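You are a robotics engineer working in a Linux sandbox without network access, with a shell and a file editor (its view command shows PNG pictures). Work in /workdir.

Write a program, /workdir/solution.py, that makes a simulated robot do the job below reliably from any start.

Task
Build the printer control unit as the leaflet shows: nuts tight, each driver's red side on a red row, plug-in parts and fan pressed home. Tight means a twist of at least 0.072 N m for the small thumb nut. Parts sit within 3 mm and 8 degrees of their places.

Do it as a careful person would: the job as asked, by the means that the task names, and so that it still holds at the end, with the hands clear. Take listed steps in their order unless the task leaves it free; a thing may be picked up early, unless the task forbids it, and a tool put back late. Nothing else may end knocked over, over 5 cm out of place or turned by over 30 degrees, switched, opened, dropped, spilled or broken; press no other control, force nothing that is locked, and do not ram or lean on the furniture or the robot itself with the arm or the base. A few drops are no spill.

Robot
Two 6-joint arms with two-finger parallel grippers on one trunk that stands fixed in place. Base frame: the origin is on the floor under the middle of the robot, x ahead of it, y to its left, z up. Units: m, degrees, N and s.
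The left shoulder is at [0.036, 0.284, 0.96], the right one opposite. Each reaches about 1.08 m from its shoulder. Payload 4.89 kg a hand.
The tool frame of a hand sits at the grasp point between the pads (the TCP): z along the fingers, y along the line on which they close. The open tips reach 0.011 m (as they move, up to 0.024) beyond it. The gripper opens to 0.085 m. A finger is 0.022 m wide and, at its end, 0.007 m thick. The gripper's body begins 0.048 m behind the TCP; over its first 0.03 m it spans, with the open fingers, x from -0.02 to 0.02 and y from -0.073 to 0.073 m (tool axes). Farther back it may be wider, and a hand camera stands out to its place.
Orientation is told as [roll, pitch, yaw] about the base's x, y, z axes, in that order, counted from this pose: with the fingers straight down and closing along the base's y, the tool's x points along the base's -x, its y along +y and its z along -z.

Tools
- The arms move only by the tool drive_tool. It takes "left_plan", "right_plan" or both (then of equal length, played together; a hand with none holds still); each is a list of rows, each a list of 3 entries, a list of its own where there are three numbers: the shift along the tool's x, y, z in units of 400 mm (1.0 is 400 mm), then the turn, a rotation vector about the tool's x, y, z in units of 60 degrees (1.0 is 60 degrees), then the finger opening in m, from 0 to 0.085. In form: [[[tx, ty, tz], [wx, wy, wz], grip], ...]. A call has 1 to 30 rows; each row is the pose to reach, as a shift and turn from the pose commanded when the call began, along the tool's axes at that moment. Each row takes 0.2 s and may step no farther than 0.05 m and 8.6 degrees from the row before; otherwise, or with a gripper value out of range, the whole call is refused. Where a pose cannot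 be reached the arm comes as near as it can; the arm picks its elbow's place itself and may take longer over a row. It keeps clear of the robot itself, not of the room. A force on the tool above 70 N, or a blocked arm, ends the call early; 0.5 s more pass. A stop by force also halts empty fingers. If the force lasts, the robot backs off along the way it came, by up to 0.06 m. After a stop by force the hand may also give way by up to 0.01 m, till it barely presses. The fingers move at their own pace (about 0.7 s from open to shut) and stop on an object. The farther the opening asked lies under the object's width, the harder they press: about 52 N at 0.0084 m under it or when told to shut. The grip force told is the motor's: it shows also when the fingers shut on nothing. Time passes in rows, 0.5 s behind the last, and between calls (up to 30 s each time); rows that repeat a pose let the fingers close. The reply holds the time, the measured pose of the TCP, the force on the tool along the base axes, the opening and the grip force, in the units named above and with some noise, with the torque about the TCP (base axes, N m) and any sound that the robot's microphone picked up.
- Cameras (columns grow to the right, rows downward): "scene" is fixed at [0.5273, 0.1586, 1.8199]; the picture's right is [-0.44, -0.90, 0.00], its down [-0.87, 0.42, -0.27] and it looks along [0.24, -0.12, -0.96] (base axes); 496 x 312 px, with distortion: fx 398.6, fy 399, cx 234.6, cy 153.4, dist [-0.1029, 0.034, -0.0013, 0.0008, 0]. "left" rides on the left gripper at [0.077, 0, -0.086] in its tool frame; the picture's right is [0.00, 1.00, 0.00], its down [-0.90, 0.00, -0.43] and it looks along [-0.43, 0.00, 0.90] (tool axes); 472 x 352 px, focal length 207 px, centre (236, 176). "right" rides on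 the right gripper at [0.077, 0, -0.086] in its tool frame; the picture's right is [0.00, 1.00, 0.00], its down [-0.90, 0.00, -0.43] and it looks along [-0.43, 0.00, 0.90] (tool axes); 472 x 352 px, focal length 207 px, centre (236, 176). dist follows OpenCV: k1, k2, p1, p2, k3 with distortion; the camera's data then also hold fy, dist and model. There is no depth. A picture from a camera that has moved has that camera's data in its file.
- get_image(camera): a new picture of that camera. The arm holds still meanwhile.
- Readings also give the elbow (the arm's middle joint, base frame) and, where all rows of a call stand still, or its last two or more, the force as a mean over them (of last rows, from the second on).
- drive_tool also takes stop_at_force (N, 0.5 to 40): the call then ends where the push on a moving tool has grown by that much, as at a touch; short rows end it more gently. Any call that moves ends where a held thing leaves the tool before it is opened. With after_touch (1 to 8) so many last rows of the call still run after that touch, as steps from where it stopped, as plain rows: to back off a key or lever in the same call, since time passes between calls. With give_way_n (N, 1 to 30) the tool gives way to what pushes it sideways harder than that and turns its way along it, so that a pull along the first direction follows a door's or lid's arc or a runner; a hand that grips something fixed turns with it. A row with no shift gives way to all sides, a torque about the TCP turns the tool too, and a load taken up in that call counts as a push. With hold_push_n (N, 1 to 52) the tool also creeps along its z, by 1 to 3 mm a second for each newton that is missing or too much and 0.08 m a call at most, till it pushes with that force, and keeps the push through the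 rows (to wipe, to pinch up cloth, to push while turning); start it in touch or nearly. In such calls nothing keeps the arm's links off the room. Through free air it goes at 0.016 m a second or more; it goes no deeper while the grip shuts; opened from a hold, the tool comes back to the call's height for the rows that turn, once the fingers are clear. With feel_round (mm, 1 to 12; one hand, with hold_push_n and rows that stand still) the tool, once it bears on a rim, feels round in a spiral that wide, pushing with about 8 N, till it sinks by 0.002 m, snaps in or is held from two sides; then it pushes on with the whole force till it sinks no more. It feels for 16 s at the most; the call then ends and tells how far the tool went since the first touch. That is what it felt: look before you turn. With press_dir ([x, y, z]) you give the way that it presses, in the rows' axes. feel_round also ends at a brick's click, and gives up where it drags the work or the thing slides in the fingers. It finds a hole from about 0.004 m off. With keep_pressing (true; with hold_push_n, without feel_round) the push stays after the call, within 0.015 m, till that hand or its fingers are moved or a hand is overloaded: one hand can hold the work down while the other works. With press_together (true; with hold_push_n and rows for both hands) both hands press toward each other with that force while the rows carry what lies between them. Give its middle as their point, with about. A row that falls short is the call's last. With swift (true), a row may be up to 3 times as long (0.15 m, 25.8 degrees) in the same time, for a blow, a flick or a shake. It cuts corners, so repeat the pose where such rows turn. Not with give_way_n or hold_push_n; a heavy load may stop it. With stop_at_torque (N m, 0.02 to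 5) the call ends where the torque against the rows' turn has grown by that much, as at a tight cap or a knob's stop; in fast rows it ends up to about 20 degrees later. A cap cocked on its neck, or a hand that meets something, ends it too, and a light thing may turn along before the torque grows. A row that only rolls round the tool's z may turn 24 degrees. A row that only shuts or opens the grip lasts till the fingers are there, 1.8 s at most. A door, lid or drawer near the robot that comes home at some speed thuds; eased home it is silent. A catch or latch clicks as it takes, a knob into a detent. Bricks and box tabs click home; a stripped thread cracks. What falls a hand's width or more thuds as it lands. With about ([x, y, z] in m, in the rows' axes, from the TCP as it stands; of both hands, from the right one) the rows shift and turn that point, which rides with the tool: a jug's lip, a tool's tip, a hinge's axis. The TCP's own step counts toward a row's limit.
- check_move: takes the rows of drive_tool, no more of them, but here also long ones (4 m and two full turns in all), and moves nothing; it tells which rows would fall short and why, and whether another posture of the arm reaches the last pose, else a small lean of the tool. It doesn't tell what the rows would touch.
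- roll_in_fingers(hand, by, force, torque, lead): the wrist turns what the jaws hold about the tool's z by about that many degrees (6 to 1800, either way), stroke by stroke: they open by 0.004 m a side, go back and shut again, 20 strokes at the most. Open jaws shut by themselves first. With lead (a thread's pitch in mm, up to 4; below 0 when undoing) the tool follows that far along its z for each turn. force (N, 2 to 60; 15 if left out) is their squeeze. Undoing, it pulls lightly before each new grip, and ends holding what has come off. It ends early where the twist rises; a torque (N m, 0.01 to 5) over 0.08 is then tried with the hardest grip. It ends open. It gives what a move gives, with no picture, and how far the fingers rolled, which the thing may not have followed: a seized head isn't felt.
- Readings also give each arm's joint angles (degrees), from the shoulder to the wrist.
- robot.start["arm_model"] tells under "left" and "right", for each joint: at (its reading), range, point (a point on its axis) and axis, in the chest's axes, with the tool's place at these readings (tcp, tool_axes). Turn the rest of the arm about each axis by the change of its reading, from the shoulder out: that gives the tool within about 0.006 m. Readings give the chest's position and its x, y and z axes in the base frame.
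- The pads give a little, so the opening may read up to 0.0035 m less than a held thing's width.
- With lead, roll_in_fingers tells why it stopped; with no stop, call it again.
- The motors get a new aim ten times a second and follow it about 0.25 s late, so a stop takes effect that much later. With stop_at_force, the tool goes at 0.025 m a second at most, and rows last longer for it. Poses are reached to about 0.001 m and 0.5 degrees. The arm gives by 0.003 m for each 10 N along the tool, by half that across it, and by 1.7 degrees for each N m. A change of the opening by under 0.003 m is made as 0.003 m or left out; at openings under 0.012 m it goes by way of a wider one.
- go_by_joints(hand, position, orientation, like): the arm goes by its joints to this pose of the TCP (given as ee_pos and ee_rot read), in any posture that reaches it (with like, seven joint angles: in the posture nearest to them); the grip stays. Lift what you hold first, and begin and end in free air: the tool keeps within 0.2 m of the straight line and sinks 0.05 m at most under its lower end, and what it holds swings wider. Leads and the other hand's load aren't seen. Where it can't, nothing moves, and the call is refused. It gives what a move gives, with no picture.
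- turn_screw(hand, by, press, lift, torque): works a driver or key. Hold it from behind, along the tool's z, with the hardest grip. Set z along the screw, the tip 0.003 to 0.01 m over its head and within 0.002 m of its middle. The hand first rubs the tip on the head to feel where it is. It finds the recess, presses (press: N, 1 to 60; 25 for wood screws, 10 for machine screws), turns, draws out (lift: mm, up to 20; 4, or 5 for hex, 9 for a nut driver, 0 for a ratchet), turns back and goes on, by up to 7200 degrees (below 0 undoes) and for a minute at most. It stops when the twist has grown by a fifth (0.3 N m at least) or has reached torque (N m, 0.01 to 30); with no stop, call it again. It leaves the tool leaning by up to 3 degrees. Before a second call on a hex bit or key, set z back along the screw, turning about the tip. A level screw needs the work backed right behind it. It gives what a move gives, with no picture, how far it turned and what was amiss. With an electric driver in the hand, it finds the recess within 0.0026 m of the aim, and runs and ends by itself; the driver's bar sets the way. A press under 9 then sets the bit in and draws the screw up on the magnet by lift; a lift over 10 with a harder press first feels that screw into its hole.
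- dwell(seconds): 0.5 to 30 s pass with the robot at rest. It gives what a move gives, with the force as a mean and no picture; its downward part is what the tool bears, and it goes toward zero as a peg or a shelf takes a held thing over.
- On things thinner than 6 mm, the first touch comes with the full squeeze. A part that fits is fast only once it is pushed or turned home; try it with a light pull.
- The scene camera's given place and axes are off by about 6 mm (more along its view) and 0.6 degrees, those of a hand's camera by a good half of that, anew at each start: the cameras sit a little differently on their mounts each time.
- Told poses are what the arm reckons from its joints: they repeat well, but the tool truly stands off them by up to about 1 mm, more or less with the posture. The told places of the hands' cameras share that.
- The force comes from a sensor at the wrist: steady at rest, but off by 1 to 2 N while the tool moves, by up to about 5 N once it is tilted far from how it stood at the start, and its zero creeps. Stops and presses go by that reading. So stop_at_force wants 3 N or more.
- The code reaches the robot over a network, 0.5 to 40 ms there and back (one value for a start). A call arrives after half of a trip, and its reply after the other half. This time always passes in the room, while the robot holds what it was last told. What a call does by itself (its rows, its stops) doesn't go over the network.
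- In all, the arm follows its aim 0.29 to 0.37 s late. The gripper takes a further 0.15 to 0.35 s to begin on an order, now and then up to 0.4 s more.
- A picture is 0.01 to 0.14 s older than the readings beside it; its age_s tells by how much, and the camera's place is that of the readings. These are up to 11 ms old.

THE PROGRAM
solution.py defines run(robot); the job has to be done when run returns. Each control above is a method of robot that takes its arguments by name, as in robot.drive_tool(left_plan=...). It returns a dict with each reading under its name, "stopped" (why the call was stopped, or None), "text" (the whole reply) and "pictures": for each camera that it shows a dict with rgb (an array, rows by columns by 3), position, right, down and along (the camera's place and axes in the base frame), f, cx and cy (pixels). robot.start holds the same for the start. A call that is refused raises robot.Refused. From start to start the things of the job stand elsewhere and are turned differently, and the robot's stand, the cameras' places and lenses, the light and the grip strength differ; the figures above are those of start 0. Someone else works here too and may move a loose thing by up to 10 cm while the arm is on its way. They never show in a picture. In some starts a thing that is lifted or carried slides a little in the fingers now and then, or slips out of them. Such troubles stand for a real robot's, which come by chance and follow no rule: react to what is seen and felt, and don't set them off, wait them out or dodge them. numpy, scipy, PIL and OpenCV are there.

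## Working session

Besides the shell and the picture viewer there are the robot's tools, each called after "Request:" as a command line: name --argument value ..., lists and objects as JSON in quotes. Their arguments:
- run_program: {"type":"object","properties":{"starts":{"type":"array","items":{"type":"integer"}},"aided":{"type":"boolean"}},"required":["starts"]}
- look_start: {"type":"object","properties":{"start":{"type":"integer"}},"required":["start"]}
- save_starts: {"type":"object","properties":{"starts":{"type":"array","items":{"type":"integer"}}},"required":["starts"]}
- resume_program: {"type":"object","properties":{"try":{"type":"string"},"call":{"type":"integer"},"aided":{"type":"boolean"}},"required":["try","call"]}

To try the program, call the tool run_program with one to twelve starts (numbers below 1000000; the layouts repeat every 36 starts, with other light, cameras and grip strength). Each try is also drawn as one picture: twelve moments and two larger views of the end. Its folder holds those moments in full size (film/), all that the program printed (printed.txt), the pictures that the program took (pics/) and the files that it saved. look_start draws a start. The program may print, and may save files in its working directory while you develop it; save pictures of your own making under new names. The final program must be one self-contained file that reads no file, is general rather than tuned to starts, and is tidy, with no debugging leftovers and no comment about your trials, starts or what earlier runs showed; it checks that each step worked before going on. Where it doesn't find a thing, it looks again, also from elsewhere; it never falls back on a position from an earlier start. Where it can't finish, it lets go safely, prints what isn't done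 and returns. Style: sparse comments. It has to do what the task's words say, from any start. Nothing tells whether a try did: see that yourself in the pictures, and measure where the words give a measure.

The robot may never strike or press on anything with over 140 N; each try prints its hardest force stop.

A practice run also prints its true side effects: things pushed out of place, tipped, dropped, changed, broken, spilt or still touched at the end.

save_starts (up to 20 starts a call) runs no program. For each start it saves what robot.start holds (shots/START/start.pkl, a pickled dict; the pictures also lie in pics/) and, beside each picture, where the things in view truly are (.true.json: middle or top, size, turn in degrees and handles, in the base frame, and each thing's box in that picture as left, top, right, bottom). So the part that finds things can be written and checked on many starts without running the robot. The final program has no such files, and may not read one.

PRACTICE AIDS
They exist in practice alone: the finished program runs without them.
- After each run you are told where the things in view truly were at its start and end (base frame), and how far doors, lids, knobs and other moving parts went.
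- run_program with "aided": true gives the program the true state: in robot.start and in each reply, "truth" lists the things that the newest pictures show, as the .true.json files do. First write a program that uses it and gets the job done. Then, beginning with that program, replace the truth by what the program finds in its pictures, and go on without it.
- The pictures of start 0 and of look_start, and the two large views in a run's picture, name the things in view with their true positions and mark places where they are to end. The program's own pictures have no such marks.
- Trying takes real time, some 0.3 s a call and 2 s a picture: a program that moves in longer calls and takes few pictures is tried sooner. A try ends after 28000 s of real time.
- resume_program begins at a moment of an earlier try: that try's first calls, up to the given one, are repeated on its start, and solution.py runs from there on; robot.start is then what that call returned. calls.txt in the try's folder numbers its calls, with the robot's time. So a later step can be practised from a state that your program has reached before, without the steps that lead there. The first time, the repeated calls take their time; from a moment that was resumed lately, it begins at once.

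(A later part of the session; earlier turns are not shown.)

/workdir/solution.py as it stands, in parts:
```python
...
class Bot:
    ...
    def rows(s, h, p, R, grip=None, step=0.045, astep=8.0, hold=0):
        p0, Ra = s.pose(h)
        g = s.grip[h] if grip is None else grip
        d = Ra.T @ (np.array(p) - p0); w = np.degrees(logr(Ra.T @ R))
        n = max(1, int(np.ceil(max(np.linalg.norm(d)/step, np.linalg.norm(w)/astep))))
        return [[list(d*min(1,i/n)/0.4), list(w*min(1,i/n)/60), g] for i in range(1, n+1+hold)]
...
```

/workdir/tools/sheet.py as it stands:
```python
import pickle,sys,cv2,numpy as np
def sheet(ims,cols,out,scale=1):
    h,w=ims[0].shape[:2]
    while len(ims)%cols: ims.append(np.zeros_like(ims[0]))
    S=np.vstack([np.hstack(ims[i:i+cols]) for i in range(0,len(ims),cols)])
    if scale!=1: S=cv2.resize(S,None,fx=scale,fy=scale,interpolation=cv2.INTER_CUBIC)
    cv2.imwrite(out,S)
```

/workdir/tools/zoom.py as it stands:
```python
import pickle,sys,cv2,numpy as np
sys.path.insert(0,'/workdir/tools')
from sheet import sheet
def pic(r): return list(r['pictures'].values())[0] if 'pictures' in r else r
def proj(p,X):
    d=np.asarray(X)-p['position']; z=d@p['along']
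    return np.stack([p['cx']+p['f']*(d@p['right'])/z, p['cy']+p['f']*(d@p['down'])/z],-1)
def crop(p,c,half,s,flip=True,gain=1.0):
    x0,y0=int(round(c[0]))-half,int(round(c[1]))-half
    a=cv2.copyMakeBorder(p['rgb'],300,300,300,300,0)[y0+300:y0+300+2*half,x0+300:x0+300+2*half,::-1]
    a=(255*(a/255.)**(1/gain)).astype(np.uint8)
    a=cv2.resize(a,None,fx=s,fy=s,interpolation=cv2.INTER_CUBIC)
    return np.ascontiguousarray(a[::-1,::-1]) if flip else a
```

View /workdir/v/a.png

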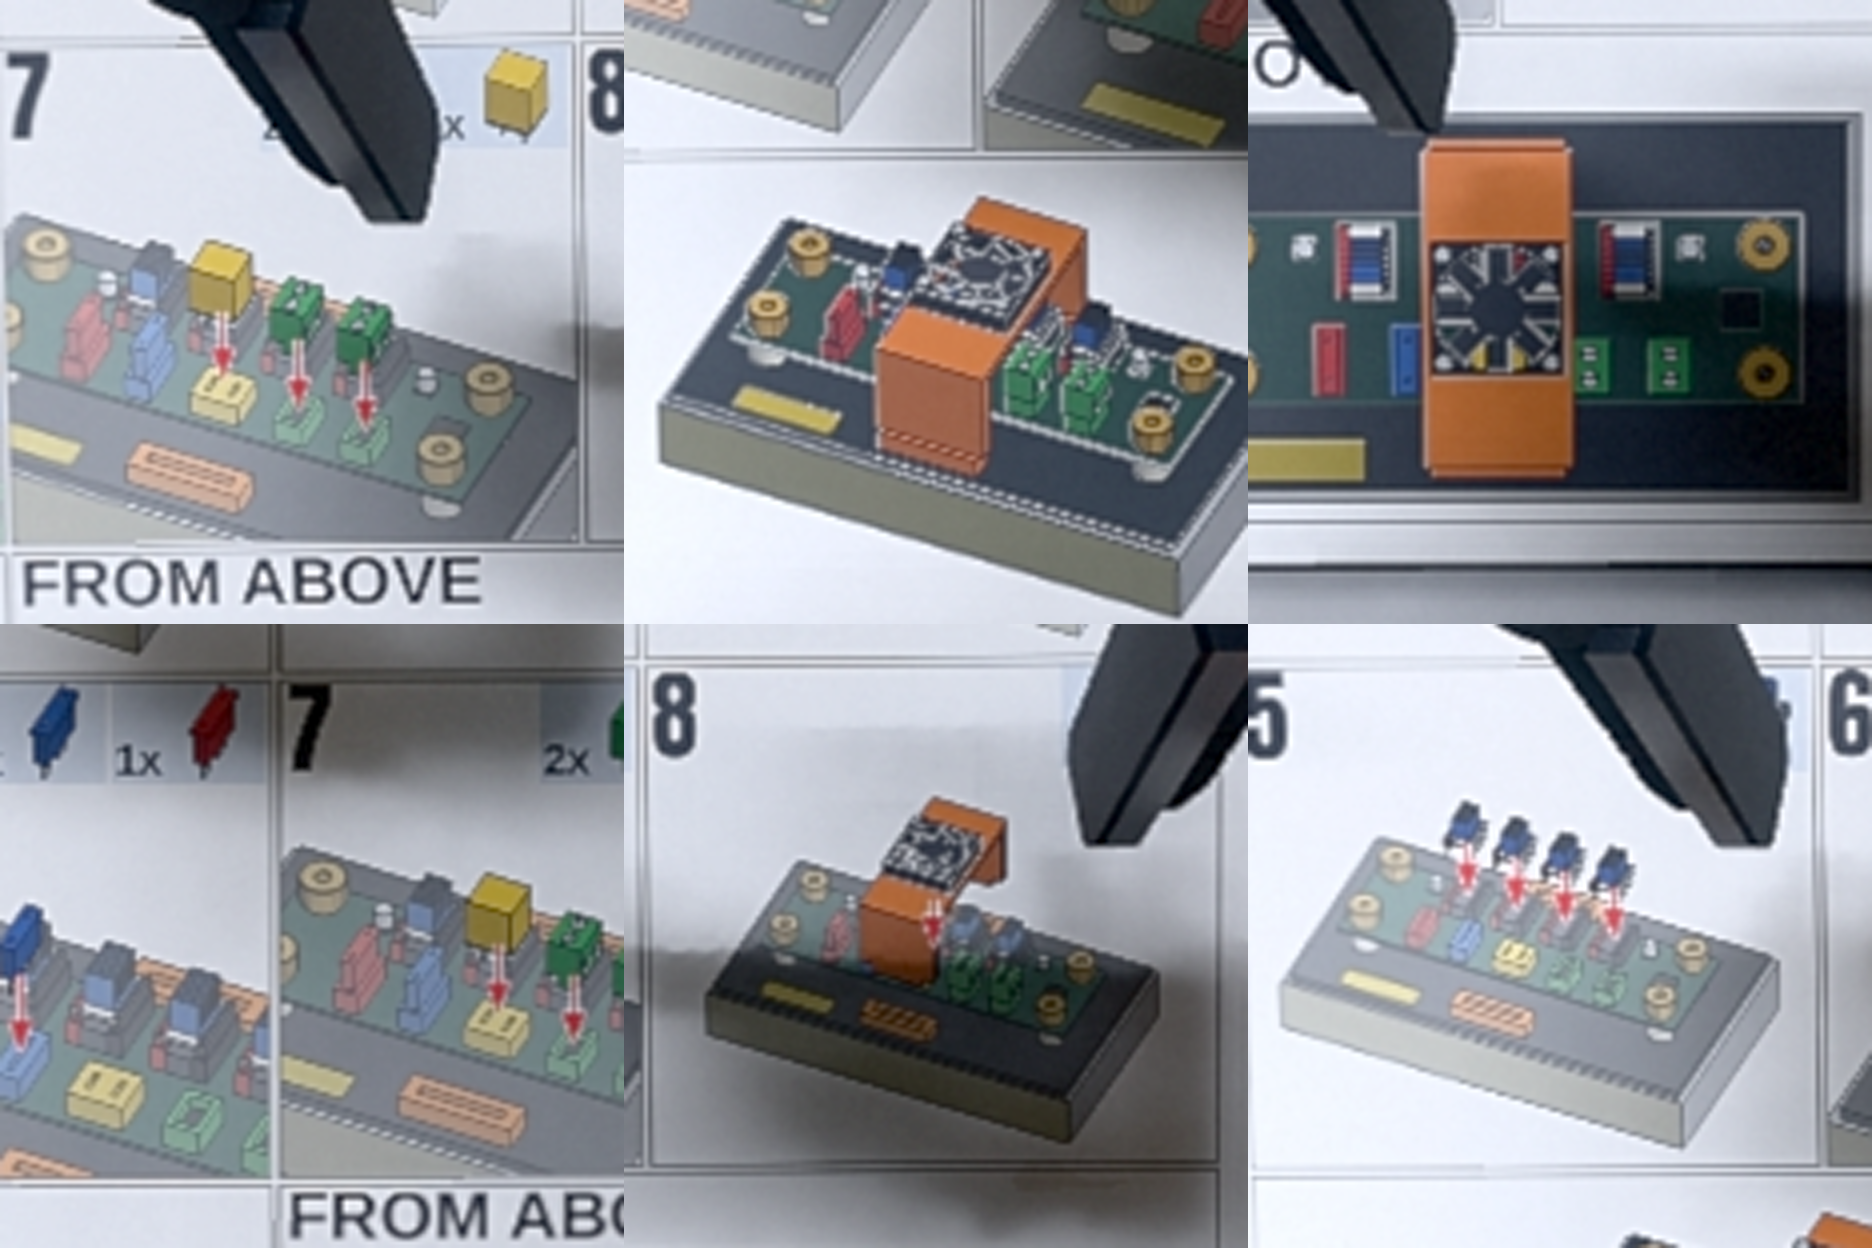

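```bash
cd /workdir; cat > dev/base1.py <<'EOF'
import numpy as np, cv2, pickle, time
from scipy.spatial.transform import Rotation as Rot
np.set_printoptions(precision=4,suppress=True,linewidth=200)
R0 = np.diag([-1.0, 1.0, -1.0])
def rpy(r, p, y):
    return Rot.from_euler('xyz', [r, p, y], degrees=True).as_matrix() @ R0
def rotv(v): return Rot.from_rotvec(v).as_matrix()
def logr(R): return Rot.from_matrix(R).as_rotvec()
def Rz(d): return rotv([0,0,np.radians(d)])
def Ry(d): return rotv([0,np.radians(d),0])
def Rx(d): return rotv([np.radians(d),0,0])
L1,L2,D4,D5,D6=0.425,0.392,0.134,0.1,0.242
BASE=np.array([0.06,0.42,0.96]); MIR=np.array([1,-1,1.])
def ik(h,p,R):
    x,z=R[:,0],R[:,2]; p=np.array(p,float)
    if h=='right': p,x,z=p*MIR,x*MIR,z*MIR
    w=p-D6*z-BASE
    q1=-np.arcsin(D4/np.hypot(w[0],w[1]))-np.arctan2(w[1],w[0])
    u=np.array([np.cos(q1),-np.sin(q1),0]); a=np.array([np.sin(q1),np.cos(q1),0])
    n=np.cross(z,a); n/=np.linalg.norm(n)
    t=w-D5*n; U,Z=t@u,t[2]
    c=(U*U+Z*Z-L1*L1-L2*L2)/(2*L1*L2)
    if abs(c)>1: return None
    q3=np.arccos(c); q2=np.arctan2(U,Z)-np.arctan2(L2*np.sin(q3),L1+L2*c)
    q4=q2+q3-np.arctan2(-n[2],n@u)
    q6=np.arctan2(np.cross(-n,x)@-z,-n@x)
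    return np.degrees([q1,q2,q3,q4,np.arccos(-z@a),q6])
def fk(h,q):
    q1,q2,q3,q4,q5,q6=np.radians(q)
    u=np.array([np.cos(q1),-np.sin(q1),0]); a=np.array([np.sin(q1),np.cos(q1),0]); up=np.array([0,0,1.])
    ph=q2+q3-q4; n=u*np.cos(ph)-up*np.sin(ph)
    z=-a*np.cos(q5)+np.cross(a,n)*np.sin(q5)
    x=-n*np.cos(q6)+np.cross(z,n)*np.sin(q6)
    p=BASE+u*(L1*np.sin(q2)+L2*np.sin(q2+q3))+up*(L1*np.cos(q2)+L2*np.cos(q2+q3))-a*D4+n*D5+z*D6
    if h=='right': p,x,z=p*MIR,x*MIR,z*MIR
    return p,np.stack([x,np.cross(z,x),z],1)
class Bot:
    def __init__(s, robot):
        s.r = robot; s.last = robot.start; s.grip = {h: min(0.085,robot.start[h+'_grip_width']) for h in ('left','right')}; s.log=[]
    def pose(s, h):
        return np.array(s.last[h+'_ee_pos'], float), rpy(*s.last[h+'_ee_rot'])
    def drive(s,**kw):
        s.last=s.r.drive_tool(**kw)
        if s.last['stopped']: print('STOP', s.last['stopped'])
        extra=[l for l in s.last['text'].split('\n') if not l.startswith(('left_','right_','time_s','chest','left joints allow','right joints allow'))]
        if extra: print('   |',extra)
        return s.last
    def follow(s,h,path,grip=None,**kw):
        g = s.grip[h] if grip is None else grip
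        s.grip[h]=g
        while path:
            p0,Ra=s.pose(h); rows=[]
            for p,R in path[:30]:
                w=np.degrees(logr(Ra.T@R))
                if np.linalg.norm(w)>160: break
                rows.append([list(Ra.T@(p-p0)/0.4),list(w/60),g])
            path=path[len(rows):]
            if s.drive(**{h+'_plan':rows},**kw)['stopped']: break
        return s.last
    def move(s, h, p=None, R=None, grip=None, step=0.045, astep=8.0, hold=0, **kw):
        p0,Ra=s.pose(h)
        if R is None: R=Ra
        p=p0 if p is None else np.array(p,float)
        qa,qb=ik(h,p0,Ra),ik(h,p,R)
        if qb is None or abs(qb[5])>174: print('UNREACHABLE',h,p,qb); return None
        ts=np.linspace(0,1,41); Rs=[fk(h,qa+(qb-qa)*t)[1] for t in ts]
        ang=max(np.degrees(np.linalg.norm(logr(a.T@b))) for a,b in zip(Rs,Rs[1:]))*40
        direct=np.degrees(np.linalg.norm(logr(Ra.T@R)))
        if direct<20: ang=direct
        n=max(1,int(np.ceil(max(np.linalg.norm(p-p0)/step,ang/astep))))
        path=[(p0+(p-p0)*i/n, Ra@rotv(logr(Ra.T@R)*i/n) if direct<20 else fk(h,qa+(qb-qa)*i/n)[1]) for i in range(1,n+1)]
        return s.follow(h,path+[(p,R)]*hold,grip,**kw)
    def look(s, h, name=''):
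        rep = s.r.get_image(camera=h)
        p=dict(rep['pictures'][h]); p['state']={k:v for k,v in s.last.items() if k not in('pictures','text','truth')}; p['truth']=rep.get('truth'); p['name']=name; p['hand']=h
        s.log.append(p)
        return p
    def save(s, name='log.pkl'):
        pickle.dump(s.log, open(name,'wb'))
    def show(s,h,tag=''):
        l=s.last; print(tag,h,'t',l['time_s'],l[h+'_ee_pos'],l[h+'_ee_rot'],'F',l[h+'_ft_force'],'T',l[h+'_wrist_torque'],'w',l[h+'_grip_width'],l[h+'_grasp_force'])
CAM = np.array([0.077,0,-0.086]); ALONG=np.array([-0.43,0,0.903])
def view_pose(target, R, dist):
    c = np.array(target) - R@ALONG*dist
    return c - R@CAM
EOF
python3 - <<'EOF'
import sys; sys.path.insert(0,'/workdir/dev')
from base1 import *
for i in range(4):
    s=pickle.load(open(f'/workdir/shots/{i}/start.pkl','rb'))
    for h in ('left','right'):
        p,R=np.array(s[h+'_ee_pos']),rpy(*s[h+'_ee_rot'])
        q=ik(h,p,R); print(q,s[h+'_joint angles'],np.abs(fk(h,q)[0]-p).max(),np.abs(fk(h,q)[1]-R).max())
print(ik('left',[0.9002, 0.2005, 0.9928],rpy(0,-32.9,0.1)))
EOF
cat > dev/e3.py <<'EOF'
def run(robot):
    b = Bot(robot); t0=time.time()
    h='right'
    b.move(h,[0.70,-0.25,0.80],rpy(0,0,0)); b.show(h,'arr')
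    for i in range(3):
        b.drive(right_plan=[[[0,0,0],[0,0,0],0.085]]); b.show(h,'settle')
    for g in (0.085,0.056,0.03,0.02,0.012,0.005,0.0):
        b.move(h,[0.70,-0.25,0.765],rpy(0,0,0),grip=g,hold=4); b.show(h,'g%.3f'%g)
        b.look(h,'g%.3f'%g)
        b.move(h,[0.70,-0.25,0.735],step=0.002,stop_at_force=4); b.show(h,'touch')
    b.move(h,[0.70,-0.25,0.80],rpy(0,0,0),grip=0.02)
    print('time',time.time()-t0)
    # handover rehearsal, empty hands
    c=np.array([0.72,0.0,0.86])
    zA=np.array([0,-1,-1])/2**.5; zB=np.array([0,1,-1])/2**.5
    RA=np.stack([zB,np.cross(zA,zB),zA],1); xB=np.array([-1.,0,0]); RB=np.stack([xB,np.cross(zB,xB),zB],1)
    pA=c-zA*0.02+zB*0.012; pB=c-zB*0.024
    print(ik('left',pA,RA),ik('right',pB,RB))
    b.move('left',pA,RA,grip=0.02); b.show('left')
    b.move('right',pB-zB*0.08,RB,grip=0.024); b.show('right')
    for d in (0.04,0.02,0.01,0.0):
        b.move('right',pB-zB*d,RB,step=0.01,hold=1); b.show('right',d); print(b.pose('right')[0]-(pB-zB*d), b.pose('left')[0]-pA)
        b.look('left','ho');b.look('right','ho')
    b.look('scene')
    b.move('right',grip=0.008,hold=3); b.show('right'); b.look('left','ho');b.look('right','ho')
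    b.move('right',pB-zB*0.1,RB)
    b.move('left',[0.65,0.3,0.95],rpy(0,0,0))
    b.move('right',[0.8,-0.14,0.85],rpy(0,0,0),grip=0)
    print('time',time.time()-t0)
    # push the power supply from its right end
    b.move('right',[0.84,-0.125,0.85],rpy(0,0,0),grip=0)
    b.move('right',[0.84,-0.125,0.765],step=0.005,stop_at_force=5); b.show('right')
    for i in range(4):
        b.move('right',[0.84,-0.115+0.008*i,0.765],step=0.002,stop_at_force=30); b.show('right','push')
    b.move('right',[0.84,-0.125,0.85])
    b.look('scene')
    b.save()
EOF
cat dev/base1.py dev/e3.py > solution.py
```

```text
[  9.9399  13.4438  96.0299 109.3752  89.9827   9.9399] [9.9, 13.4, 0.0, 96.1, 109.4, 90.0, 9.9] 2.220446049250313e-16 1.1102230246251565e-16
[ -4.0401  13.7111  97.0556 110.7667  90.      -4.0401] [-4.0, 13.8, 0.0, 97.0, 110.8, 90.0, -4.0] 2.220446049250313e-16 2.1717867866734922e-16
[  7.5102  11.9473  98.5859 110.5332  90.       7.4102] [7.5, 11.9, 0.0, 98.6, 110.5, 90.0, 7.4] 2.7755575615628914e-17 2.1229293476620257e-16
[  5.5961  -3.627  102.0947  98.5672  90.0099   5.6961] [5.6, -3.6, 0.0, 102.1, 98.6, 90.0, 5.6] 1.1102230246251565e-16 3.254224350385769e-16
[-12.798   12.4127  87.7054 100.1181  90.     -12.798 ] [-12.8, 12.4, 0.0, 87.8, 100.2, 90.0, -12.8] 5.551115123125783e-17 2.220446049250313e-16
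[ 16.3911  22.5937  82.0019 104.5956  90.      16.3911] [16.4, 22.6, 0.0, 82.0, 104.6, 90.0, 16.4] 1.1102230246251565e-16 1.9574088250333939e-16
[-4.2754 14.8053 82.6687 97.474  90.     -4.2754] [-4.3, 14.8, 0.0, 82.7, 97.5, 90.0, -4.3] 1.1102230246251565e-16 2.220446049250313e-16
[  6.4879  25.8156  79.3702 105.1859  90.       6.4879] [6.5, 25.8, 0.0, 79.4, 105.2, 90.0, 6.5] 5.551115123125783e-17 6.084019700856699e-17
[  6.8208  41.035   69.6757 143.4199  93.7527   5.8192]
```

Request:
run_program --starts '[0]' --aided true

```text
start 0: the program ran to its end; ended at 66 s after 55 calls; force stops 0; side effects: none; picture: runs/006_start0/film.png
truly, at the start (base frame, m): power supply middle [0.857, 0.002, 0.758], turned -92.0 degrees; printer mainboard middle [0.909, -0.286, 0.747], turned -98.0 degrees; nylon standoff middle [0.657, 0.149, 0.736], turned 104.0 degrees; nylon standoff middle [0.763, -0.062, 0.736], turned 57.0 degrees; nylon standoff middle [0.704, 0.369, 0.736], turned -164.0 degrees; small thumb nut middle [0.829, -0.179, 0.736], turned -139.0 degrees; small thumb nut middle [0.692, -0.389, 0.736], turned -155.0 degrees; small thumb nut middle [0.681, -0.074, 0.736], turned 68.0 degrees; small thumb nut middle [0.738, -0.351, 0.736], turned 165.0 degrees; stepper driver middle [0.769, 0.164, 0.737], turned 17.0 degrees; stepper driver middle [0.946, 0.193, 0.737], turned 2.0 degrees; stepper driver middle [0.89, -0.147, 0.737], turned 105.0 degrees; stepper driver middle [0.774, 0.337, 0.737], turned -6.0 degrees; red fuse middle [0.859, 0.165, 0.737], turned 103.0 degrees; blue fuse middle [0.781, 0.23, 0.732], turned 89.0 degrees; yellow relay middle [0.77, 0.275, 0.737], turned -99.0 degrees
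truly, at the end (base frame, m): power supply middle [0.858, 0.028, 0.758], turned -93.0 degrees; printer mainboard middle [0.909, -0.286, 0.747], turned -98.0 degrees; nylon standoff middle [0.945, 0.027, 0.736], turned 78.0 degrees; nylon standoff middle [0.763, -0.062, 0.736], turned 57.0 degrees; small thumb nut middle [0.829, -0.179, 0.736], turned -139.0 degrees; small thumb nut middle [0.692, -0.389, 0.736], turned -155.0 degrees; small thumb nut middle [0.681, -0.074, 0.736], turned 68.0 degrees; small thumb nut middle [0.738, -0.351, 0.736], turned 165.0 degrees; stepper driver middle [0.769, 0.164, 0.737], turned 17.0 degrees; stepper driver middle [0.946, 0.193, 0.737], turned 2.0 degrees; stepper driver middle [0.89, -0.147, 0.737], turned 105.0 degrees; stepper driver middle [0.774, 0.337, 0.737], turned -6.0 degrees; red fuse middle [0.859, 0.165, 0.737], turned 103.0 degrees; blue fuse middle [0.781, 0.23, 0.732], turned 89.0 degrees; yellow relay middle [0.77, 0.275, 0.737], turned -99.0 degrees; green terminal plug middle [0.778, -0.152, 0.736], turned -87.0 degrees
 by as much as was asked; the commanded pose now lies on the row's line, as far along as the tool got"]
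touch right t 28.6 [0.6997, -0.2495, 0.7541] [0.0, 0.1, 0.0] F [0.1, -0.1, 1.7] T [0.01, 0.04, 0.01] w 0.0044 0.0
g0.000 right t 30.3 [0.7007, -0.2499, 0.7647] [0.0, 0.1, 0.0] F [0.3, 0.3, 0.2] T [-0.04, 0.05, 0.0] w 0.0 41.7
STOP stopped in row 8 (right hand): the force on the tool changed by as much as was asked; the commanded pose now lies on the row's line, as far along as the tool got
   | ["stopped in row 8 (right hand): the force on the tool changed by as much as was asked; the commanded pose now lies on the row's line, as far along as the tool got"]
touch right t 32.5 [0.6997, -0.2504, 0.7537] [0.0, 0.1, 0.0] F [0.6, 0.1, 1.8] T [-0.01, 0.07, 0.01] w 0.0 41.4
time 18.440293312072754
[  7.8491  42.1533  87.8193 137.7491  45.5343 -78.9681] [  8.3171  41.4623  87.167  136.8602  45.5995  11.681 ]
 left t 36.8 [0.7201, 0.0224, 0.8657] [0.4, -44.9, -90.5] F [0.7, 0.5, -0.1] T [-0.11, 0.09, -0.01] w 0.02 0.0
 right t 38.6 [0.7192, -0.0736, 0.9337] [44.7, -0.1, 0.1] F [0.4, -1.2, 2.7] T [-0.13, 0.06, 0.06] w 0.024 0.2
0.04 right t 40.5 [0.7205, -0.0448, 0.9051] [45.3, -0.2, 0.1] F [0.2, -1.1, 2.4] T [-0.12, 0.04, 0.03] w 0.024 0.1
[ 0.0005  0.0005 -0.0002] [ 0.      0.0001 -0.0001]
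0.02 right t 41.8 [0.72, -0.0316, 0.8913] [44.9, 0.0, -0.4] F [0.2, -1.6, 2.6] T [-0.1, 0.04, 0.03] w 0.024 0.0
[ 0.     -0.0005  0.0002] [ 0.     -0.     -0.0001]
0.01 right t 43.0 [0.72, -0.0238, 0.8843] [44.9, 0.0, 0.1] F [0.3, -1.7, 2.2] T [-0.06, 0.03, 0.05] w 0.024 0.1
[0.     0.0002 0.0003] [ 0.     -0.     -0.0001]
0.0 right t 44.3 [0.7201, -0.0175, 0.8769] [44.9, 0.0, 0.1] F [0.5, -1.5, 2.7] T [-0.13, 0.06, 0.05] w 0.024 0.2
[ 0.0001 -0.0005 -0.0001] [ 0.      0.0001 -0.0002]
 right t 46.2 [0.7201, -0.0175, 0.8768] [44.9, 0.0, 0.1] F [0.4, -1.4, 2.5] T [-0.11, 0.05, 0.05] w 0.008 0.0
time 30.830328702926636
 right t 57.6 [0.8402, -0.1254, 0.7645] [0.0, -0.1, -0.1] F [0.2, -0.1, 1.1] T [0.01, 0.02, 0.0] w 0.0 41.4
push right t 59.5 [0.84, -0.1176, 0.7645] [-0.1, -0.1, -0.2] F [-1.0, -5.2, 0.9] T [-0.04, -0.04, -0.02] w 0.0 41.7
push right t 61.3 [0.8399, -0.1077, 0.765] [-0.2, -0.1, -0.3] F [-0.6, -8.5, 1.6] T [0.02, -0.06, -0.05] w 0.0 41.2
push right t 63.0 [0.8402, -0.0988, 0.765] [-0.2, 0.0, -0.2] F [-0.5, -7.8, 1.2] T [-0.06, 0.0, -0.03] w 0.0 41.6
push right t 64.4 [0.8403, -0.0916, 0.7655] [-0.2, -0.1, -0.2] F [-1.2, -8.5, 1.3] T [-0.01, 0.01, -0.03] w 0.0 41.4
```

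```bash
cd /workdir; grep -v -e '|' -e STOP runs/006_start0/printed.txt | head -22; python3 -c "
import sys; sys.path.insert(0,'tools'); sys.path.insert(0,'dev')
from zoom import *
from base1 import *
L=pickle.load(open('runs/006_start0/log.pkl','rb'))
for p in L:
    h=p['hand']
    if h=='scene': continue
    s=p['state']; R=rpy(*s[h+'_ee_rot']); t=np.array(s[h+'_ee_pos'])
    print(h,p['name'],R.T@(p['position']-t),R.T@p['along'],R.T@p['right'],p['position'])
ims=[np.ascontiguousarray((255*(p['rgb'][::-1,::-1,::-1]/255.)**0.7).astype(np.uint8)) for p in L if p['hand']!='scene']
sheet(ims[:8]+ims[9:],4,'v/a.png')
"
```

```text
arr right t 1.7 [0.6999, -0.2499, 0.8001] [-0.1, 0.1, 0.0] F [0.2, 0.2, 1.3] T [-0.03, 0.01, 0.02] w 0.0853 0.0
settle right t 2.5 [0.7001, -0.2494, 0.7997] [0.0, 0.0, 0.0] F [0.7, 0.4, 0.7] T [-0.06, 0.09, 0.01] w 0.0853 0.1
settle right t 3.4 [0.7002, -0.2495, 0.7998] [0.0, 0.0, 0.0] F [0.7, 0.1, 0.8] T [-0.02, 0.08, 0.01] w 0.0853 0.0
settle right t 4.2 [0.7002, -0.2496, 0.7998] [0.0, 0.0, 0.0] F [0.5, 0.3, 0.8] T [-0.04, 0.06, 0.01] w 0.0853 0.1
g0.085 right t 5.8 [0.7001, -0.2505, 0.7653] [0.0, 0.0, 0.0] F [0.3, 0.3, 0.8] T [-0.05, 0.06, 0.0] w 0.0853 0.0
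touch right t 9.4 [0.7, -0.2494, 0.7409] [0.0, 0.0, 0.0] F [-0.2, -0.3, 1.7] T [0.08, -0.02, 0.02] w 0.0853 0.0
g0.056 right t 11.1 [0.7001, -0.251, 0.7645] [0.0, 0.0, 0.0] F [0.0, 0.4, 0.7] T [-0.06, 0.02, 0.0] w 0.0564 0.1
touch right t 13.6 [0.7001, -0.2498, 0.7496] [0.0, 0.0, 0.0] F [0.0, 0.1, 1.4] T [-0.02, -0.04, 0.02] w 0.0564 0.1
g0.030 right t 15.3 [0.6997, -0.25, 0.765] [0.0, 0.0, 0.0] F [0.3, 0.4, 0.0] T [-0.05, 0.03, -0.01] w 0.0304 0.1
touch right t 17.5 [0.6998, -0.25, 0.7533] [0.0, 0.0, 0.0] F [0.3, 0.5, 1.9] T [-0.07, 0.03, 0.0] w 0.0304 0.0
g0.020 right t 19.1 [0.6999, -0.2503, 0.7647] [0.0, 0.0, 0.0] F [0.2, -0.2, 0.6] T [0.0, 0.04, 0.01] w 0.0204 0.0
touch right t 21.2 [0.6999, -0.2503, 0.7542] [0.0, 0.0, 0.0] F [0.0, 0.4, 1.3] T [-0.03, 0.01, 0.02] w 0.0204 0.0
g0.012 right t 22.9 [0.7, -0.2502, 0.7648] [0.0, 0.0, 0.0] F [0.2, 0.5, 0.3] T [-0.07, 0.02, -0.01] w 0.0124 0.1
touch right t 24.9 [0.7004, -0.2502, 0.7543] [0.0, 0.1, 0.0] F [0.4, 0.3, 1.5] T [-0.04, 0.05, 0.02] w 0.0124 0.1
g0.005 right t 26.6 [0.6996, -0.2495, 0.7649] [0.0, 0.1, 0.0] F [0.5, 0.6, 0.0] T [-0.09, 0.08, 0.0] w 0.0044 0.0
touch right t 28.6 [0.6997, -0.2495, 0.7541] [0.0, 0.1, 0.0] F [0.1, -0.1, 1.7] T [0.01, 0.04, 0.01] w 0.0044 0.0
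g0.000 right t 30.3 [0.7007, -0.2499, 0.7647] [0.0, 0.1, 0.0] F [0.3, 0.3, 0.2] T [-0.04, 0.05, 0.0] w 0.0 41.7
touch right t 32.5 [0.6997, -0.2504, 0.7537] [0.0, 0.1, 0.0] F [0.6, 0.1, 1.8] T [-0.01, 0.07, 0.01] w 0.0 41.4
time 18.440293312072754
[  7.8491  42.1533  87.8193 137.7491  45.5343 -78.9681] [  8.3171  41.4623  87.167  136.8602  45.5995  11.681 ]
 left t 36.8 [0.7201, 0.0224, 0.8657] [0.4, -44.9, -90.5] F [0.7, 0.5, -0.1] T [-0.11, 0.09, -0.01] w 0.02 0.0
 right t 38.6 [0.7192, -0.0736, 0.9337] [44.7, -0.1, 0.1] F [0.4, -1.2, 2.7] T [-0.13, 0.06, 0.06] w 0.024 0.2
right g0.085 [ 0.0783  0.     -0.0862] [-0.4298 -0.0007  0.9029] [-0.0007  1.      0.0005] [ 0.6218 -0.2505  0.8515]
right g0.056 [ 0.0783  0.0002 -0.0862] [-0.4297 -0.0006  0.9029] [-0.0003  1.      0.0005] [ 0.6218 -0.2508  0.8507]
right g0.030 [ 0.0782  0.0001 -0.0863] [-0.4293 -0.0002  0.9032] [-0.0007  1.     -0.0001] [ 0.6215 -0.2499  0.8513]
right g0.020 [ 0.0784  0.0004 -0.0866] [-0.4292 -0.0002  0.9032] [-0.0006  1.      0.    ] [ 0.6215 -0.2499  0.8513]
right g0.012 [ 0.0782  0.0003 -0.0864] [-0.4292 -0.0002  0.9032] [-0.0006  1.      0.    ] [ 0.6218 -0.2499  0.8512]
right g0.005 [ 0.0786  0.0001 -0.0864] [-0.4307 -0.0003  0.9025] [-0.0007  1.     -0.    ] [ 0.6212 -0.2494  0.8514]
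right g0.000 [ 0.0786  0.0001 -0.0864] [-0.4308 -0.0006  0.9024] [-0.0004  1.      0.0006] [ 0.6223 -0.2498  0.8512]
left ho [ 0.0756 -0.0004 -0.0868] [-0.4309 -0.0003  0.9024] [0.0001 1.     0.0004] [0.7195 0.1375 0.8737]
right ho [ 0.0785  0.0001 -0.086 ] [-0.43    0.0003  0.9029] [ 0.0005  1.     -0.0001] [ 0.6419 -0.106   0.9654]
left ho [ 0.0757 -0.0004 -0.0867] [-0.4309 -0.0004  0.9024] [0.     1.     0.0004] [0.7195 0.1374 0.8736]
right ho [ 0.0786 -0.     -0.0863] [-0.4297 -0.001   0.903 ] [-0.      1.      0.0011] [ 0.641  -0.092   0.9524]
left ho [ 0.0757 -0.0003 -0.0867] [-0.4309 -0.0003  0.9024] [0.     1.     0.0004] [0.7196 0.1374 0.8736]
right ho [ 0.0781 -0.0001 -0.0865] [-0.4302 -0.0005  0.9027] [0.0003 1.     0.0007] [ 0.642  -0.0851  0.9455]
left ho [ 0.0756 -0.0004 -0.0868] [-0.4309 -0.0003  0.9024] [0.0001 1.     0.0004] [0.7195 0.1375 0.8736]
right ho [ 0.0782  0.0002 -0.0862] [-0.4299 -0.0008  0.9029] [0.0001 1.     0.0009] [ 0.642  -0.0783  0.9381]
left ho [ 0.0756 -0.0003 -0.0868] [-0.4309 -0.0003  0.9024] [0.0001 1.     0.0005] [0.7196 0.1374 0.8736]
right ho [ 0.0782  0.0003 -0.0862] [-0.4299 -0.0008  0.9029] [0.0001 1.     0.0009] [ 0.642  -0.0783  0.9381]
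```

View /workdir/v/a.png

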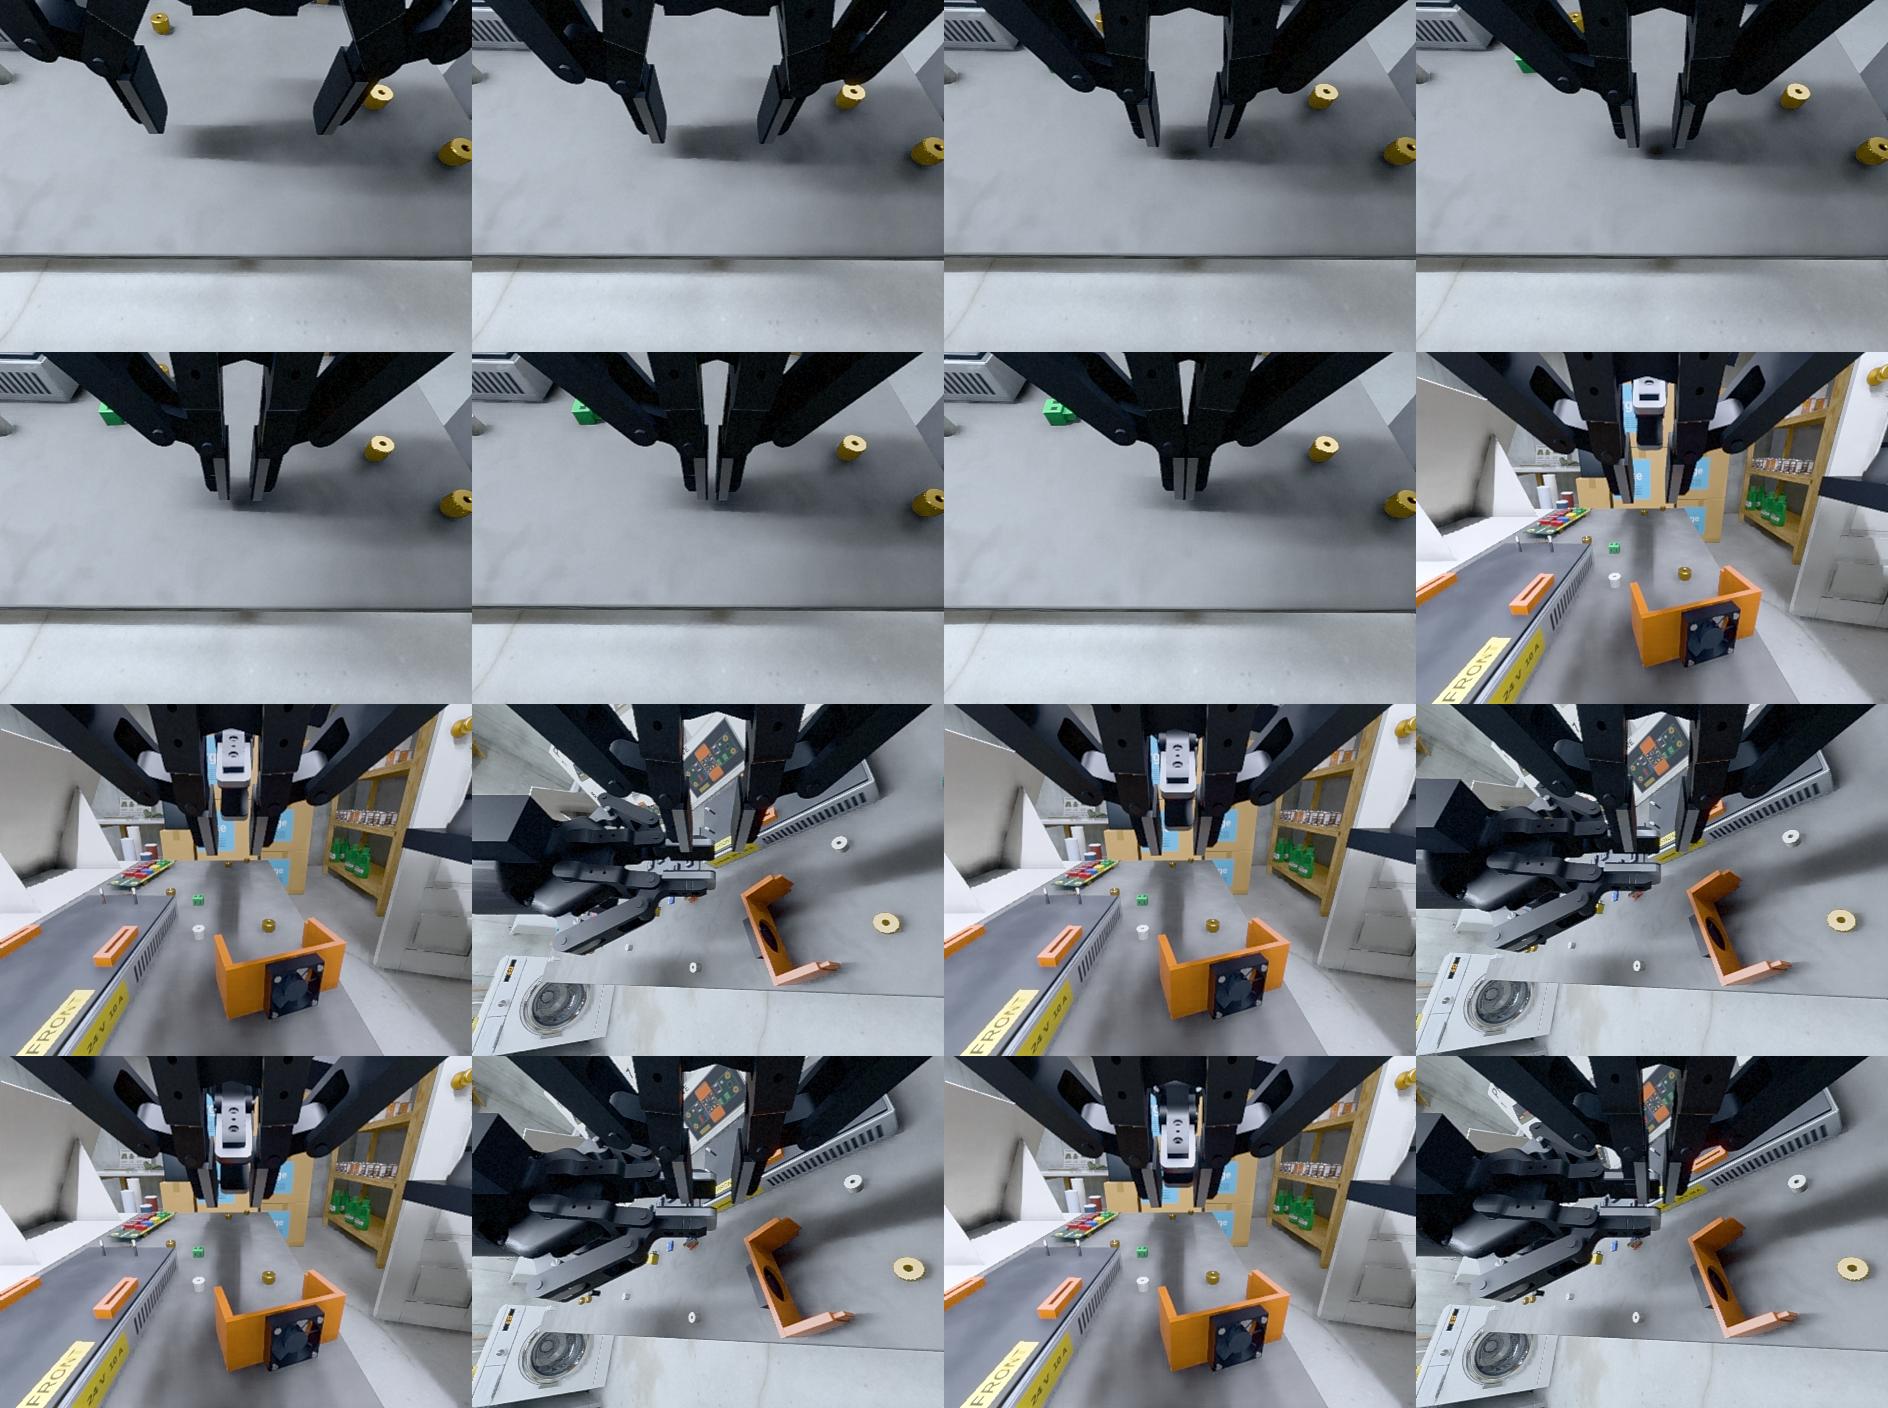

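```bash
cd /workdir; cat >> tools/zoom.py <<'EOF'
def ortho(p,c,yaw,z,xr,yr,s=8,gain=1.3,grid=10):
    xs=np.arange(xr[0]*s,xr[1]*s)/s; ys=np.arange(yr[1]*s,yr[0]*s,-1)/s
    X,Y=np.meshgrid(xs,ys); a=np.radians(yaw)
    W=np.stack([c[0]+(X*np.cos(a)-Y*np.sin(a))/1e3,c[1]+(X*np.sin(a)+Y*np.cos(a))/1e3,np.full_like(X,z)],-1)
    uv=proj(p,W).astype(np.float32)
    im=cv2.remap(p['rgb'][...,::-1].copy(),uv[...,0],uv[...,1],cv2.INTER_CUBIC)
    im=(255*(im/255.)**(1/gain)).astype(np.uint8)
    for x in range(-300,300,grid):
        if xr[0]<=x<xr[1]:
            cv2.putText(im,str(x),(int((x-xr[0])*s)-8,12),0,0.4,(0,255,255),1)
            for y in range(-300,300,grid):
                if yr[0]<=y<yr[1]: cv2.drawMarker(im,(int((x-xr[0])*s),int((yr[1]-y)*s)),(255,0,255),0,5)
    for y in range(-300,300,grid):
        if yr[0]<=y<yr[1]: cv2.putText(im,str(y),(0,int((yr[1]-y)*s)+4),0,0.4,(0,255,255),1)
    return im
EOF
python3 -c "
import sys; sys.path.insert(0,'tools')
from zoom import *
L=[pic(r) for r in pickle.load(open('runs/005_start0/log.pkl','rb'))]
a=[ortho(L[1],[0.909,-0.286],-98,z,(-100,100),(-35,35),9) for z in (0.7436,0.7516)]
cv2.imwrite('v/a.png',np.vstack(a))
a=[ortho(L[22],[0.857,0.002],-92,z,(-120,120),(-65,65),6) for z in (0.764,)]+[ortho(L[43],[0.865,0.25],-90,0.743,(-120,120),(-65,65),6)]
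cv2.imwrite('v/b.png',np.vstack(a))
"
```

```text
(no output)
```

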